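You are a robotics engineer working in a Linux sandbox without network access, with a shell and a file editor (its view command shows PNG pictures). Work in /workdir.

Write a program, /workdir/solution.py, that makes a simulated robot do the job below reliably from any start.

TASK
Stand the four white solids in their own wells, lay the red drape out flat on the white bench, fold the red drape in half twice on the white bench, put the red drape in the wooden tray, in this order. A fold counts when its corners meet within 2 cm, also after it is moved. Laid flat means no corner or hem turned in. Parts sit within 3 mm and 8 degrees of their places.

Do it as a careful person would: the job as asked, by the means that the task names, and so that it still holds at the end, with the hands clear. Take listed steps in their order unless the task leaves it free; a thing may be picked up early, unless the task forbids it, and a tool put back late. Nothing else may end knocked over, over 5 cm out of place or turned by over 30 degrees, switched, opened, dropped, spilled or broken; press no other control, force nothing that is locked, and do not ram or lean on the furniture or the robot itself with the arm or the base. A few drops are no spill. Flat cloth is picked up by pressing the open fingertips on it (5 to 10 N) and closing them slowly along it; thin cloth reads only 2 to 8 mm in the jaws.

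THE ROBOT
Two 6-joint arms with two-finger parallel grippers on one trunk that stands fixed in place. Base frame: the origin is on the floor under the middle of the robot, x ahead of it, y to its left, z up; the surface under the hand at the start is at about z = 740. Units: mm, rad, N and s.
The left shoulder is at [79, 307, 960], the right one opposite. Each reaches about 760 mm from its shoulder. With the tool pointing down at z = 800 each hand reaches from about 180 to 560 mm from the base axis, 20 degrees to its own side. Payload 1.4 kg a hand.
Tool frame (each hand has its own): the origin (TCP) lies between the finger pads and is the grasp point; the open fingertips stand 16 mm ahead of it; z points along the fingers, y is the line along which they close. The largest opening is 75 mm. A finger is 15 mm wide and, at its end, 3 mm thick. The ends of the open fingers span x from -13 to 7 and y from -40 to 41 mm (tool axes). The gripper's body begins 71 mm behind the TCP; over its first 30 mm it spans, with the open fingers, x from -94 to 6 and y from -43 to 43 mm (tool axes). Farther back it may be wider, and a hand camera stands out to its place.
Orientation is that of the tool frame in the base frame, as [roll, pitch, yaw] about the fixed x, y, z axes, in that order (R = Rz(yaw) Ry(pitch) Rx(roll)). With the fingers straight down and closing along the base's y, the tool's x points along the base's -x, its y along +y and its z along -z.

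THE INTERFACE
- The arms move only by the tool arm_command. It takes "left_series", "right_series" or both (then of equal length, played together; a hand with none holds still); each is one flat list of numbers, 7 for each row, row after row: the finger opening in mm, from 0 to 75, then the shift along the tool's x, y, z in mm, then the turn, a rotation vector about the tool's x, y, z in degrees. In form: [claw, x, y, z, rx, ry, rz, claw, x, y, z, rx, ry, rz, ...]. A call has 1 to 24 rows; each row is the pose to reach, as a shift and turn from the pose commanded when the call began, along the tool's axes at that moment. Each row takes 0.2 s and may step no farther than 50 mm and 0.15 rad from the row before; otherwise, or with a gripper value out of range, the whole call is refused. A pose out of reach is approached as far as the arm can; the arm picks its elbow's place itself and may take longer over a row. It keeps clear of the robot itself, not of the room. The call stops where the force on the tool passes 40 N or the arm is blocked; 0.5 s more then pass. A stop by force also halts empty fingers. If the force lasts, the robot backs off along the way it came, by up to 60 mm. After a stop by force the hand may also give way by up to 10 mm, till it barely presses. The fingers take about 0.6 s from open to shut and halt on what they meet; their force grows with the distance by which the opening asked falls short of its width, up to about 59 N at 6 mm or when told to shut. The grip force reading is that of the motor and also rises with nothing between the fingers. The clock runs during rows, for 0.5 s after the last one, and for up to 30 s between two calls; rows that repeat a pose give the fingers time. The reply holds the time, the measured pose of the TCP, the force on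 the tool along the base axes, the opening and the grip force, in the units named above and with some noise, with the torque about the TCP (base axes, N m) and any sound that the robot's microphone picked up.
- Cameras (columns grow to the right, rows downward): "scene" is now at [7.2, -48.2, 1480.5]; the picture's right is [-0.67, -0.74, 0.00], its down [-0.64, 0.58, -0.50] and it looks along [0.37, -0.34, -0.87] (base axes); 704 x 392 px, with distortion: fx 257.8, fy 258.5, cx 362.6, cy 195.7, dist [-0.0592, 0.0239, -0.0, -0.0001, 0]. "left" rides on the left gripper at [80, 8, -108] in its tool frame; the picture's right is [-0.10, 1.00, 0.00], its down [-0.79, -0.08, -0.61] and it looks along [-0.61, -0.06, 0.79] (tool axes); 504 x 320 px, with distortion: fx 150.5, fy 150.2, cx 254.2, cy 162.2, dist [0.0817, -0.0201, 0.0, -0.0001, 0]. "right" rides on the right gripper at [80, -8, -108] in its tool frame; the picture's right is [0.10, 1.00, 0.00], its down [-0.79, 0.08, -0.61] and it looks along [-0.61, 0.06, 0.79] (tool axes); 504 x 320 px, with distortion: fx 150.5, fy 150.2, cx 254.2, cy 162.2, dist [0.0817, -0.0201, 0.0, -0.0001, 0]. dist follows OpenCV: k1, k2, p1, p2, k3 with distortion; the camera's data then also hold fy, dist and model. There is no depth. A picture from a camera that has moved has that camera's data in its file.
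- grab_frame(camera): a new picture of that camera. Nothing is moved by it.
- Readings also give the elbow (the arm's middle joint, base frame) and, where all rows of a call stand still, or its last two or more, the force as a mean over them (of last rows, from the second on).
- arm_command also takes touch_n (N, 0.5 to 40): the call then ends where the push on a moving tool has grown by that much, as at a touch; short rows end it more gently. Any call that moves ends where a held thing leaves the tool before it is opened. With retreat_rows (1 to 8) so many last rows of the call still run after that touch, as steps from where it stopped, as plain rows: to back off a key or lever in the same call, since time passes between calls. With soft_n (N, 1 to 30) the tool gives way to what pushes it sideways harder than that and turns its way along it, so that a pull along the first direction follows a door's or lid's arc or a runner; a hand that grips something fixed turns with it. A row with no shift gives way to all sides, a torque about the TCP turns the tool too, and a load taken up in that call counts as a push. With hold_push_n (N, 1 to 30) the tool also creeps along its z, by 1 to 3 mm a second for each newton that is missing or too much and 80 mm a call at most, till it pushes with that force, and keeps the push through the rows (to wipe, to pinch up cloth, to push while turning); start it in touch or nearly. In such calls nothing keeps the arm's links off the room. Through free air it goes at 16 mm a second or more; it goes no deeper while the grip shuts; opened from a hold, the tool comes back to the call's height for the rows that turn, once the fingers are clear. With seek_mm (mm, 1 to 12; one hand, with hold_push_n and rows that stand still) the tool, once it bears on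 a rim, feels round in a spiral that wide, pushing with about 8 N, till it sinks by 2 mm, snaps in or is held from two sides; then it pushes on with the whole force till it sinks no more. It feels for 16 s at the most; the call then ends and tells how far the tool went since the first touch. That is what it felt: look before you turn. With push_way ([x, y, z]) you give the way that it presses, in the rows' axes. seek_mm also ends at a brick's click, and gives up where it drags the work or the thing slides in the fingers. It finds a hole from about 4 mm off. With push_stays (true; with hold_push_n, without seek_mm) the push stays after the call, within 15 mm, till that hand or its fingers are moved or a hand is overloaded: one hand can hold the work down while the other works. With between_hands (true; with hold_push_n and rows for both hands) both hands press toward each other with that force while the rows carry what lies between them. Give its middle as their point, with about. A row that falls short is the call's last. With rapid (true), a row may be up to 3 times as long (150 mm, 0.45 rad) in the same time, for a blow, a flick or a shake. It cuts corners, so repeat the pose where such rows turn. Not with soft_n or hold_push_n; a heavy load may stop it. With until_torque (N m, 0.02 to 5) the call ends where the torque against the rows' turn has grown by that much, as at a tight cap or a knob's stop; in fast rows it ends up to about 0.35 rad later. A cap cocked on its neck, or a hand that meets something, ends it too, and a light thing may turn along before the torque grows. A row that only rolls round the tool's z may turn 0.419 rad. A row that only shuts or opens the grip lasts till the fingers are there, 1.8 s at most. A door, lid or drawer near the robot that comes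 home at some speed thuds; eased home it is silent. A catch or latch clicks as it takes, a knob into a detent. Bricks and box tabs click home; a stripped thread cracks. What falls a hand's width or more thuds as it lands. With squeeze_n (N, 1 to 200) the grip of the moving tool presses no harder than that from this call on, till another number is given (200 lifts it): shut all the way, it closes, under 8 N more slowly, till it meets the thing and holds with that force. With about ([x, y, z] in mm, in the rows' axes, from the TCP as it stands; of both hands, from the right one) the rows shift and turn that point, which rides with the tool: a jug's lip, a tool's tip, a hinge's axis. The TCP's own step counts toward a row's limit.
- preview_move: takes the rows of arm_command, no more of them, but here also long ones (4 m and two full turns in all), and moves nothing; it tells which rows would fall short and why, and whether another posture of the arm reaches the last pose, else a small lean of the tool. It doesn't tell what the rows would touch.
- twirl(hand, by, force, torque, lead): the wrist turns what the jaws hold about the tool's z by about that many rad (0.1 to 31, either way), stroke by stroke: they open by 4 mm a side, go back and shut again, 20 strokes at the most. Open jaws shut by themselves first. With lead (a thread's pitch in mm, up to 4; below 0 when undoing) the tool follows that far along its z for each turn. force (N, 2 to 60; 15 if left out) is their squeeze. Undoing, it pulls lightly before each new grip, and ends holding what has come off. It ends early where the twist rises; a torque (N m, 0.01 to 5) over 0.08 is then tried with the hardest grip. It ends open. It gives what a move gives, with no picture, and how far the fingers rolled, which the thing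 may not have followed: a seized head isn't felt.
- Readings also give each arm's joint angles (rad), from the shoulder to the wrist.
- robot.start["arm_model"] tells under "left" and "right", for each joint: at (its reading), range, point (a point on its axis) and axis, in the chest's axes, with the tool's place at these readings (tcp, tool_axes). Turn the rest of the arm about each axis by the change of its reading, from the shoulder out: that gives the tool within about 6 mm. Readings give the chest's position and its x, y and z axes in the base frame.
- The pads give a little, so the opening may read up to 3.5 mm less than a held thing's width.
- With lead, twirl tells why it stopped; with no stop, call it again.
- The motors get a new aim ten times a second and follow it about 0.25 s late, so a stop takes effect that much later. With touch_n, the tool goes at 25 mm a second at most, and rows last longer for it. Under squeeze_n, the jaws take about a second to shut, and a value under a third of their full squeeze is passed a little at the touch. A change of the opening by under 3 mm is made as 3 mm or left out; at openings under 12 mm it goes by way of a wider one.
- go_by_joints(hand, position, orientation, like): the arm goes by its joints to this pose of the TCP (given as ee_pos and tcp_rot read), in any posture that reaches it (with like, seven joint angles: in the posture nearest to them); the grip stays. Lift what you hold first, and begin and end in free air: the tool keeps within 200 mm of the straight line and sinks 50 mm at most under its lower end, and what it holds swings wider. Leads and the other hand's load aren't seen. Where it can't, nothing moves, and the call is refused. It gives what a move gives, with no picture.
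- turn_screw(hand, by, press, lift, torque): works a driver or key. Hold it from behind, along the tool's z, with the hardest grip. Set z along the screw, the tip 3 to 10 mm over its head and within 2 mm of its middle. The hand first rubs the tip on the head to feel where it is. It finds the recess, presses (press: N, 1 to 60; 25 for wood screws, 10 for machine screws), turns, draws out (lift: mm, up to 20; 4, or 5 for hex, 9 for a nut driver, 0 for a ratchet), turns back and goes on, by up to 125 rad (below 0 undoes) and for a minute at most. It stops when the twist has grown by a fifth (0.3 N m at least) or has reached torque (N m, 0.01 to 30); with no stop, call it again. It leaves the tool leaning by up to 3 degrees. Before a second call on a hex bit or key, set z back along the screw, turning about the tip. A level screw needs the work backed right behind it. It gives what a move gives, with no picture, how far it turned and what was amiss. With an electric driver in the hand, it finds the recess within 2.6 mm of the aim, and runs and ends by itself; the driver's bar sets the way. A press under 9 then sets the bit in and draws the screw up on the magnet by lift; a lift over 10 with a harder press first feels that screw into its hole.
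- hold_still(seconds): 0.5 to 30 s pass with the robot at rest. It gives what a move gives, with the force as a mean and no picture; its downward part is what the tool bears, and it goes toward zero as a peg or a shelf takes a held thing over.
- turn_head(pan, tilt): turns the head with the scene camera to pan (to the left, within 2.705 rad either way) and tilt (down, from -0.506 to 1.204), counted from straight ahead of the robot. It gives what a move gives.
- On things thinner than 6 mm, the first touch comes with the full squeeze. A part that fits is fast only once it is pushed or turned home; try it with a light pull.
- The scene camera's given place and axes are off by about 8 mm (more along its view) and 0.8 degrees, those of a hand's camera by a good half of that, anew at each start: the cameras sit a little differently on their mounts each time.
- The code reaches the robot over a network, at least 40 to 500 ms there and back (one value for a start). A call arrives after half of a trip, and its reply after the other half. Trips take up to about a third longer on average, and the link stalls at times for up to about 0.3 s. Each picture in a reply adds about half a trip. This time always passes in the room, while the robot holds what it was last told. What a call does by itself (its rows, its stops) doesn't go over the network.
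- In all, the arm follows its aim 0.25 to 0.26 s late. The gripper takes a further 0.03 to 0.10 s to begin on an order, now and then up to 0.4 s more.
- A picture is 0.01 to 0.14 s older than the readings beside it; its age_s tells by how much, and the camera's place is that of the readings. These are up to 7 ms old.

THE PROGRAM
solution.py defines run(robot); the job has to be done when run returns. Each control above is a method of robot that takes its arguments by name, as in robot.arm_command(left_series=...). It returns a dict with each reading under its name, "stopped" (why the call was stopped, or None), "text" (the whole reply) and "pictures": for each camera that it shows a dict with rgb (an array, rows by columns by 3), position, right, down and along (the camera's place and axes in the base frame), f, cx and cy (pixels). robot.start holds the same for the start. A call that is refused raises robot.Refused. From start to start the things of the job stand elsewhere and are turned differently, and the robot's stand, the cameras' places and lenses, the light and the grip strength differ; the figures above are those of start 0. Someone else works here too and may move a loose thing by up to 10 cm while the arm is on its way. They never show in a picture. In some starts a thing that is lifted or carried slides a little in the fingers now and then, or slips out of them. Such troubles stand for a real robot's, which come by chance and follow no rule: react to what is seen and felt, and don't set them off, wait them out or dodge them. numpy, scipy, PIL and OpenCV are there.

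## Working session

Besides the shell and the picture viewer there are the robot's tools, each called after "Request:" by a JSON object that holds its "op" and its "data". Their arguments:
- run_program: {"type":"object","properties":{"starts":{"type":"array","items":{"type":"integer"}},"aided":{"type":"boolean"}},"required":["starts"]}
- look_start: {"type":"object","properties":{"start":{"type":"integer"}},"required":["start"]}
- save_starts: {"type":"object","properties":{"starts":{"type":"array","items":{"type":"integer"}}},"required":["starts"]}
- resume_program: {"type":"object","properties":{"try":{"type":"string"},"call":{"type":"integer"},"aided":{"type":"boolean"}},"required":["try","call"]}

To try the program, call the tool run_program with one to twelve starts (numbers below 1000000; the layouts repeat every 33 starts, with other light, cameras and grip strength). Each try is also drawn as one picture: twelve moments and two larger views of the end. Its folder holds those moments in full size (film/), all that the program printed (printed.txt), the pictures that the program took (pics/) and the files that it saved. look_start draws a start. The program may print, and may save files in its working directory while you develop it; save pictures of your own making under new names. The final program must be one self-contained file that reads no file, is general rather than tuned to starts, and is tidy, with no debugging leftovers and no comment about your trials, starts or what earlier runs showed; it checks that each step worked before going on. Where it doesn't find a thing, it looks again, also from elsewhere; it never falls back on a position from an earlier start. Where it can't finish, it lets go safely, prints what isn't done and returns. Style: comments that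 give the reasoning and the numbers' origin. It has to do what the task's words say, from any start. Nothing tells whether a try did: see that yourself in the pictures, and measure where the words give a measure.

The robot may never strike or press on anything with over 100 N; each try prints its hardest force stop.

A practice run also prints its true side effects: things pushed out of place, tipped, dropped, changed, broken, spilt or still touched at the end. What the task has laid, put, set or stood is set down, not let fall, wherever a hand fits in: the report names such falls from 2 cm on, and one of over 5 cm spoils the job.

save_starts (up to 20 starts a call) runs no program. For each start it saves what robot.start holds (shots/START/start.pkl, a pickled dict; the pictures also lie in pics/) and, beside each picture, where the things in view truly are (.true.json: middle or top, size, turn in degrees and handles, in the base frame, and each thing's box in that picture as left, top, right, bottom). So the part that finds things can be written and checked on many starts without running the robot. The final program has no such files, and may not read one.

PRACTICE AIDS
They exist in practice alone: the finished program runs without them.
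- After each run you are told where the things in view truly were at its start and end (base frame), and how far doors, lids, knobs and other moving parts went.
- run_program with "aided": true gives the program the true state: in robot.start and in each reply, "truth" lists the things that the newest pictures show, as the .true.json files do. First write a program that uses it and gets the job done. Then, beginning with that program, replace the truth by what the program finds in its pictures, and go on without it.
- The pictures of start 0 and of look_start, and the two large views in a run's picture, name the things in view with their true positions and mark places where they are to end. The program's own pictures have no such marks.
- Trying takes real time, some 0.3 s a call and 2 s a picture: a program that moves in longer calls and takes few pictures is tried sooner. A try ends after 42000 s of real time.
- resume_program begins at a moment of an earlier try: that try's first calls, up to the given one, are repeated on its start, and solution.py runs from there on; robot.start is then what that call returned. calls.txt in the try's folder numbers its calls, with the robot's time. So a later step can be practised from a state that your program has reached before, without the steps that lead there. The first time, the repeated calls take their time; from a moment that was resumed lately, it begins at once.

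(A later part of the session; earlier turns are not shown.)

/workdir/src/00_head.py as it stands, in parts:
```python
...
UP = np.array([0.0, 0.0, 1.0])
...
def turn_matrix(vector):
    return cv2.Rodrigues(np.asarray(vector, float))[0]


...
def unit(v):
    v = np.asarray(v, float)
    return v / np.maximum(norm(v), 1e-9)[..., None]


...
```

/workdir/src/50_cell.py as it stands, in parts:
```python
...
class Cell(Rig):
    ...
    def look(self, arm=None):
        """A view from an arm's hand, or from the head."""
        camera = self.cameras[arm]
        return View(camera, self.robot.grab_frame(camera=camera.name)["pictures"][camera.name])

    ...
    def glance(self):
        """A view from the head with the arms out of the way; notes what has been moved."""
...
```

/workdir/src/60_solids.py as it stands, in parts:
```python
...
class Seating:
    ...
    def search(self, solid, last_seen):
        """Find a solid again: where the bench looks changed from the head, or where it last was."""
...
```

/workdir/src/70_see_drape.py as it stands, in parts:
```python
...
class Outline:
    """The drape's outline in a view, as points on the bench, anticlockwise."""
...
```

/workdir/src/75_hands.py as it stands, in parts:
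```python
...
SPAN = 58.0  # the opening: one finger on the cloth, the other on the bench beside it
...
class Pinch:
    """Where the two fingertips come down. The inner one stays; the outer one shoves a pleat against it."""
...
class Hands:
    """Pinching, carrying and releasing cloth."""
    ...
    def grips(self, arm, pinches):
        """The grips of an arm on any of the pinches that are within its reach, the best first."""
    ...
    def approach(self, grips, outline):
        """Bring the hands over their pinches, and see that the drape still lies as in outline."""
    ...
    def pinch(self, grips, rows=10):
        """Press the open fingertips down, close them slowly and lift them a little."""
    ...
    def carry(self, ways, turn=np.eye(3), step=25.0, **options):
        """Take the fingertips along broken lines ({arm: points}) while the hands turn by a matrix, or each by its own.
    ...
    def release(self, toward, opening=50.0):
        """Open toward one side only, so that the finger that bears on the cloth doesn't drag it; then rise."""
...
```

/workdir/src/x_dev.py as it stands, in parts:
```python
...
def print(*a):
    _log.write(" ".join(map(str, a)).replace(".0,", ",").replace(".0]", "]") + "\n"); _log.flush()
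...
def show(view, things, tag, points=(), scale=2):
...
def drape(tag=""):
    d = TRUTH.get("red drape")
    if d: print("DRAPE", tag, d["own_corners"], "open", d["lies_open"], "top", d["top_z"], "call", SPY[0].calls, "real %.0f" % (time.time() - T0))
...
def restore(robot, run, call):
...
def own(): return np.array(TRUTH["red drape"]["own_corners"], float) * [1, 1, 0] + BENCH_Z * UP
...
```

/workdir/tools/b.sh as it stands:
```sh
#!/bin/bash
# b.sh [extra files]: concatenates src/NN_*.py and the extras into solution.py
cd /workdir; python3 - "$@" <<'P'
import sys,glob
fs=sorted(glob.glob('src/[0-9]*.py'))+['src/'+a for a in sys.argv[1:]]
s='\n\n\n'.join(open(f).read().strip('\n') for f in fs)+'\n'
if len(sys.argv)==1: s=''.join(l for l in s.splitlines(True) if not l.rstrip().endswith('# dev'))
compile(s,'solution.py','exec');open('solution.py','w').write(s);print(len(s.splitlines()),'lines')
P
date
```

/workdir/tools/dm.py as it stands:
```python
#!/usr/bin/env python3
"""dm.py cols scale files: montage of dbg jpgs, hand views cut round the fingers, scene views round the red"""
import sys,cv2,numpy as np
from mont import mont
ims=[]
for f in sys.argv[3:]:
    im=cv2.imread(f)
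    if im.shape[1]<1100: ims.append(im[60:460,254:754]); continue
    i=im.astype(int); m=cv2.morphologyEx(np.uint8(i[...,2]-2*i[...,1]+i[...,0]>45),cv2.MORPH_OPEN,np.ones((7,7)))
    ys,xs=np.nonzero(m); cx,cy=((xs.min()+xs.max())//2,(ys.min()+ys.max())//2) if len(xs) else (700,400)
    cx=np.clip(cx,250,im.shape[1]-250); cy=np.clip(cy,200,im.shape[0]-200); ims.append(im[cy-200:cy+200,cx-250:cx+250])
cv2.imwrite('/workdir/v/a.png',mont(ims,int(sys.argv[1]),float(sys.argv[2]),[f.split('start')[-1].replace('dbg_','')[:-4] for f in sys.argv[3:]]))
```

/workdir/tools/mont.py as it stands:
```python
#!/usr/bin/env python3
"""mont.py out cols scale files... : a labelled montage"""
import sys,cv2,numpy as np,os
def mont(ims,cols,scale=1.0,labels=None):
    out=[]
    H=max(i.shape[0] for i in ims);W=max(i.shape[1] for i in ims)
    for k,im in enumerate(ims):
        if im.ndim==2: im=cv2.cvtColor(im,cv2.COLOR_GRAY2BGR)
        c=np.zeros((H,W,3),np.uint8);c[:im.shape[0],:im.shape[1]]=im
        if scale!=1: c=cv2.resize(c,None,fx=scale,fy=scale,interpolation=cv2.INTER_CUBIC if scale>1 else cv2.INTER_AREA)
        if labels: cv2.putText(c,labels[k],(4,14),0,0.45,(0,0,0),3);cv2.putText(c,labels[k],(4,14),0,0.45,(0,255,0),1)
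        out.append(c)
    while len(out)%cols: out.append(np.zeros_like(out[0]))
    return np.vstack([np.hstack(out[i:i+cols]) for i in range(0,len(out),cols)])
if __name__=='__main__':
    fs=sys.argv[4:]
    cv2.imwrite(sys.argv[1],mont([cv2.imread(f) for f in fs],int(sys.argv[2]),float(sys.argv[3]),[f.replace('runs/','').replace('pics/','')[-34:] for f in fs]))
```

View /workdir/v/a.png

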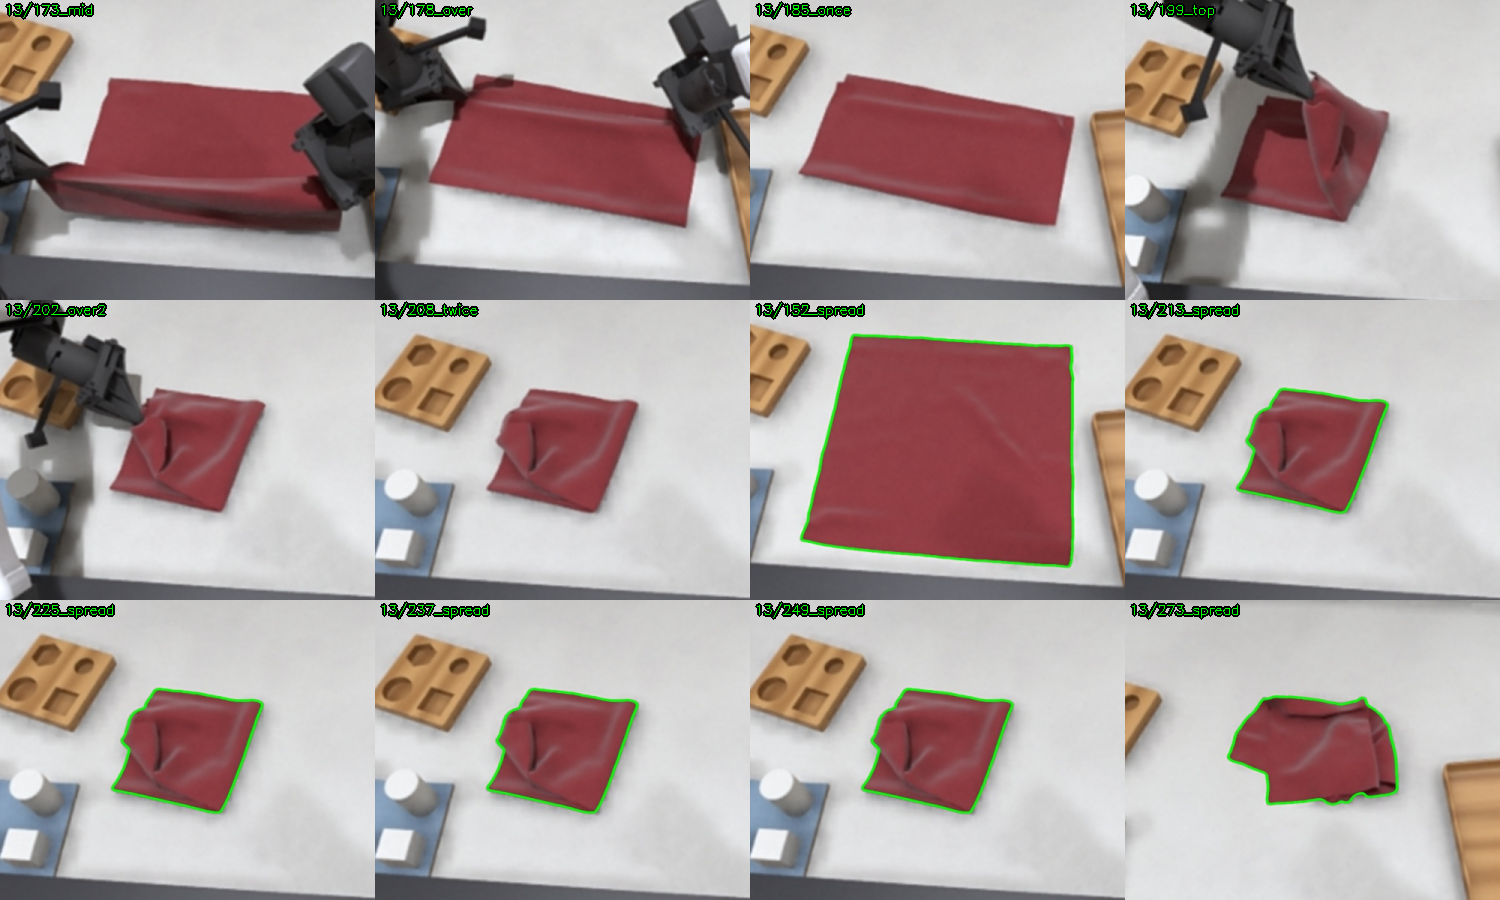

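```bash
cd /workdir && d=runs/049_start13; grep -n "out of reach" $d/texts.txt | cut -c1-30; tail -22 $d/texts.txt | python3 -c "
import sys,re
for l in sys.stdin:
    m=re.search(r'left_ee_pos: (\[.*?\]).*left_joint angles: (\[.*?\])',l); print(l[:18], m and m.groups(), 'OUT' if 'out of reach' in l else '')"; grep -B6 -m1 "! left" $d/log.txt | cut -c1-100; grep "!" $d/log.txt | cut -c1-200
```

```text
150:300 arm_command {'stopped'
153:303 arm_command {'stopped'
284 arm_command {' ('[399.3, 154.2, 759.5]', '[0.387, 0.602, 0.0, 1.965, 0.419, 1.309, -1.042]') 
285 arm_command {' ('[413.6, 150.7, 781.5]', '[0.384, 0.553, 0.0, 1.943, 0.436, 1.309, -1.051]') 
286 arm_command {' ('[417.6, 149.7, 900.1]', '[0.382, 0.342, 0.0, 1.733, 0.831, 1.309, -1.054]') 
287 arm_command {' ('[404.8, 210.0, 1178.0]', '[0.258, 0.033, 0.0, 1.087, 1.401, 1.326, -1.304]') 
288 arm_command {' ('[402.9, 223.5, 1175.1]', '[0.209, 0.01, 0.0, 1.121, 1.401, 1.297, -1.34]') 
289 arm_command {' ('[405.0, 235.6, 1173.8]', '[0.166, 0.007, 0.0, 1.131, 1.403, 1.278, -1.381]') 
290 arm_command {' ('[405.4, 247.8, 1173.5]', '[0.119, -0.003, 0.0, 1.145, 1.405, 1.25, -1.422]') 
291 arm_command {' ('[405.8, 259.0, 1172.4]', '[0.086, -0.01, 0.0, 1.157, 1.405, 1.25, -1.452]') 
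292 arm_command {' ('[403.9, 271.4, 1172.2]', '[0.042, -0.026, 0.0, 1.176, 1.407, 1.23, -1.487]') 
293 arm_command {' ('[402.5, 284.4, 1173.6]', '[-0.003, -0.04, 0.0, 1.189, 1.407, 1.216, -1.525]') 
294 arm_command {' ('[403.6, 296.9, 1173.3]', '[-0.052, -0.04, 0.0, 1.194, 1.408, 1.189, -1.569]') 
295 arm_command {' ('[404.6, 309.0, 1173.4]', '[-0.089, -0.04, 0.0, 1.197, 1.408, 1.185, -1.604]') 
296 arm_command {' ('[403.1, 320.7, 1171.9]', '[-0.127, -0.047, 0.0, 1.21, 1.408, 1.178, -1.637]') 
297 arm_command {' ('[403.5, 333.6, 1172.8]', '[-0.164, -0.047, 0.0, 1.21, 1.408, 1.18, -1.676]') 
298 arm_command {' ('[405.6, 339.0, 1175.9]', '[-0.138, -0.042, 0.0, 1.194, 1.405, 1.264, -1.681]') 
299 arm_command {' ('[409.7, 349.0, 1170.6]', '[-0.161, -0.024, 0.0, 1.196, 1.405, 1.274, -1.714]') 
300 arm_command {' ('[163.5, 343.8, 1128.6]', '[-0.086, -1.051, 0.0, 1.895, 1.517, 1.517, -1.635]') OUT
301 go_by_joints { ('[162.7, 344.5, 1127.8]', '[-0.117, -1.049, 0.0, 1.895, 1.52, 1.501, -1.644]') 
302 go_by_joints { ('[164.2, 339.1, 1127.4]', '[-0.073, -1.049, 0.0, 1.895, 1.522, 1.496, -1.641]') 
303 arm_command {' ('[166.7, 342.2, 1130.8]', '[-0.105, -1.049, 0.0, 1.895, 1.524, 1.496, -1.772]') OUT
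304 go_by_joints { ('[167.1, 341.9, 1131.2]', '[-0.15, -1.051, 0.0, 1.895, 1.52, 1.466, -1.792]') 
305 go_by_joints { ('[168.0, 338.0, 1130.9]', '[-0.117, -1.049, 0.0, 1.895, 1.524, 1.464, -1.785]') 
   lack 0.00 [ -3. -31.   4.  17. -18.  -4.] 0.0 s
   lack 0.00 [ -2. -31.   4.  16. -19.  -3.] 0.0 s
   lack 0.00 [  3. -31.   4.  14. -21.  -2.] 0.0 s
   lack 0.00 [  5. -31.   3.  13. -21.  -2.] 0.0 s
   stretch 462 446
   lack 1.24 [ 16. -73.   9.  15. -13.  -1.] 0.2 s
  ! left hand out of reach, approached as far as the arm can: row 10 (row 10: joint 4 at its end (1 
  ! left hand out of reach, approached as far as the arm can: row 10 (row 10: joint 4 at its end (1 is at the shoulder); short by 9.0 mm and 0.017 rad) [1.7, 2.4]
  ! left hand out of reach, approached as far as the arm can: row 2 (row 2: joint 4 at its end (1 is at the shoulder); short by 3.0 mm and 0.14 rad) [1.7, 2.4]
```

```bash
cd /workdir && cat > src/x_run.py <<'E'


def main(robot):
    c, more = restore(robot, "031_start13", 188); h = Hands(c); L, R = c.arms; arm = L
    c.look(); o = own(); inward = unit(o[1] - o[2]); back = np.cross(UP, inward)
    inner = o[2] + 97 * back + 34 * inward
    g = h.grips(arm, [Pinch(inner, inward)])[0]
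    h.approach([g], Outline(c.look())); h.pinch([g])
    axis = np.cross(UP, inward)
    def go(x, z, tilt=0): h.carry({arm: [inner + x * inward + z * UP]}, turn_matrix(np.radians(tilt) * axis), step=12)
    def see(t): show(c.look(), [], t)
    for name, z0, x0, z, tilt in (("a", 45, 20, 50, 60), ("b", 30, 40, 30, 50), ("c", 70, 40, 90, 70)):
        go(x0, z0, tilt); see(name + "0"); show(c.look(arm), [], name + "0h"); go(100, z); see(name + "1"); go(200, z); see(name + "2"); go(300, min(z, 60)); go(335, 25, 50 - tilt); see(name + "3"); drape(name)
        if name == "c": break
        go(170, 130); go(0, 40, -50); go(-15, 12)
    h.release(UP, SPAN); show(c.glance(), [], "B"); drape("B")
E
tools/b.sh x_dev.py x_run.py
```

```text
2551 lines
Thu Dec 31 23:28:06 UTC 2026
```

Request:
{"op": "resume_program", "data": {"try": "031_start13", "call": 188, "aided": true}}

```text
start 13: the program ran to its end; ended at 510 s after 53 calls; force stops 0; side effects: drape tray was pushed out of place; picture: runs/050_start13/film.png
truly, at the start (base frame, mm): wooden holder middle [520.0, 469.0, 752.0], turned -16.0 degrees; white cube middle [220.0, 420.0, 770.0], turned -90.0 degrees; white cylinder middle [300.0, 421.0, 783.0], turned -90.0 degrees; white six-sided prism middle [321.0, 556.0, 776.0], turned -94.0 degrees; white ball middle [219.0, 504.0, 774.0], turned -90.0 degrees; red drape middle [450.0, 168.0, 758.0], its own corners [[489.0, 214.0, 741.0], [359.0, 281.0, 741.0], [456.0, 122.0, 743.0], [552.0, 99.0, 741.0]], 24% lying open; drape tray top [337.0, -213.0, 745.0], turned -81.0 degrees; parts board middle [259.0, 462.0, 747.0], turned -90.0 degrees; wooden tray middle [337.0, -213.0, 754.0], turned -81.0 degrees
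truly, at the end (base frame, mm): wooden holder middle [520.0, 469.0, 752.0], turned -16.0 degrees; white cube middle [220.0, 420.0, 770.0], turned -90.0 degrees; white cylinder middle [300.0, 421.0, 783.0], turned -90.0 degrees; white six-sided prism middle [321.0, 556.0, 776.0], turned -94.0 degrees; white ball middle [219.0, 504.0, 774.0], turned -90.0 degrees; red drape middle [400.0, 229.0, 743.0], its own corners [[482.0, 314.0, 744.0], [487.0, 319.0, 741.0], [485.0, 264.0, 745.0], [480.0, 327.0, 748.0]], 26% lying open; white bench top [496.0, 140.0, 740.0], turned 90.0 degrees; drape tray top [339.0, -268.0, 745.0], turned -81.0 degrees; parts board middle [259.0, 462.0, 747.0], turned -90.0 degrees
```

```bash
cd /workdir && d=$(ls -d runs/* | tail -1); echo $d; grep -v "refind\|pressed\|shut " $d/log.txt | cut -c1-200 | head -40; python3 tools/dm.py 5 0.62 $d/dbg*.jpg
```

```text
runs/050_start13
   agreement 0.99 left [403.9 -32.3] [ 2. 10.] 0.42
   widths [4.4] call 201
DRAPE a [[476, 315, 748], [488, 320, 741], [484, 267, 764], [480, 295, 774]] open 0.25 top 786.0 call 211 real 78
DRAPE b [[475, 315, 748], [487, 320, 741], [470, 267, 749], [476, 280, 775]] open 0.24 top 785.0 call 224 real 161
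   lack 0.00 [2. 0. 0.] 0.0 s
   lack 0.00 [0. 0. 0.] 0.0 s
DRAPE c [[475, 314, 748], [487, 319, 741], [472, 268, 750], [475, 284, 773]] open 0.24 top 785.0 call 237 real 250
DRAPE B [[482, 314, 744], [487, 319, 741], [485, 264, 745], [480, 327, 748]] open 0.26 top 775.0 call 241 real 264
real 264
```

View /workdir/v/a.png

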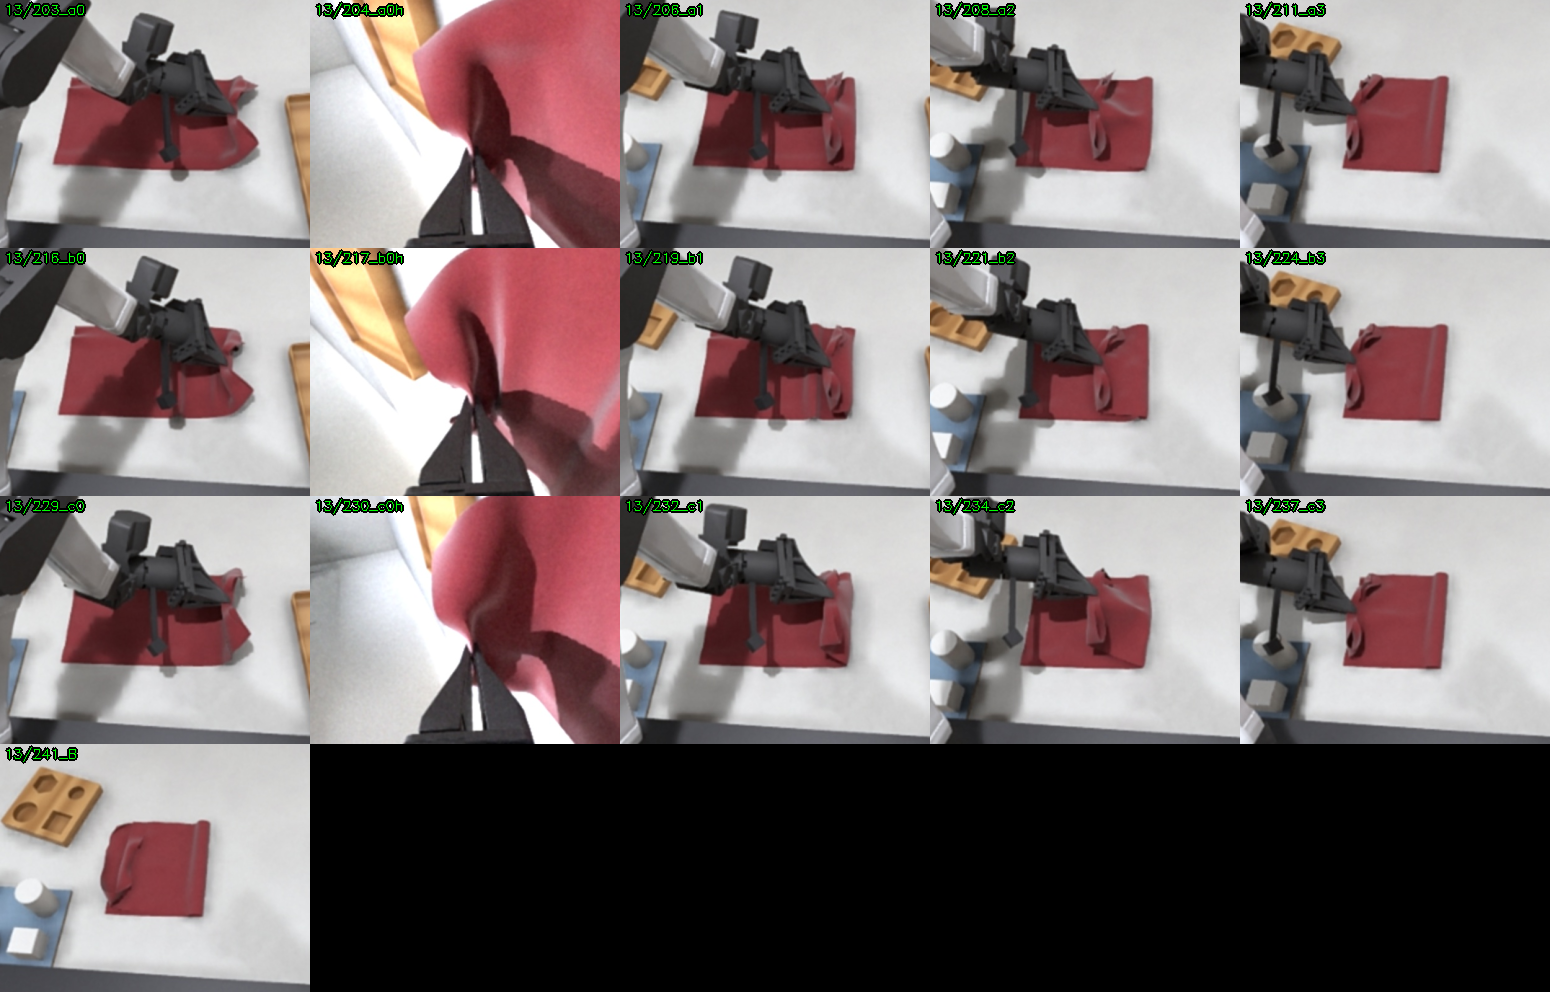

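```bash
cd /workdir && ls && wc -l src/*
```

```text
old
pics
runs
shots
solution.py
src
start0
tools
v
    79 src/00_head.py
   115 src/10_kin.py
   280 src/20_motion.py
   141 src/30_view.py
   189 src/35_body.py
   117 src/40_calib.py
   160 src/45_find_solids.py
   284 src/50_cell.py
   283 src/60_solids.py
    85 src/65_room.py
   124 src/70_see_drape.py
   223 src/75_hands.py
   103 src/80_spread.py
   137 src/85_fold.py
    59 src/88_stow.py
    53 src/90_job.py
    71 src/x_dev.py
     6 src/x_full.py
    22 src/x_gap.py
    16 src/x_run.py
  2547 total
```

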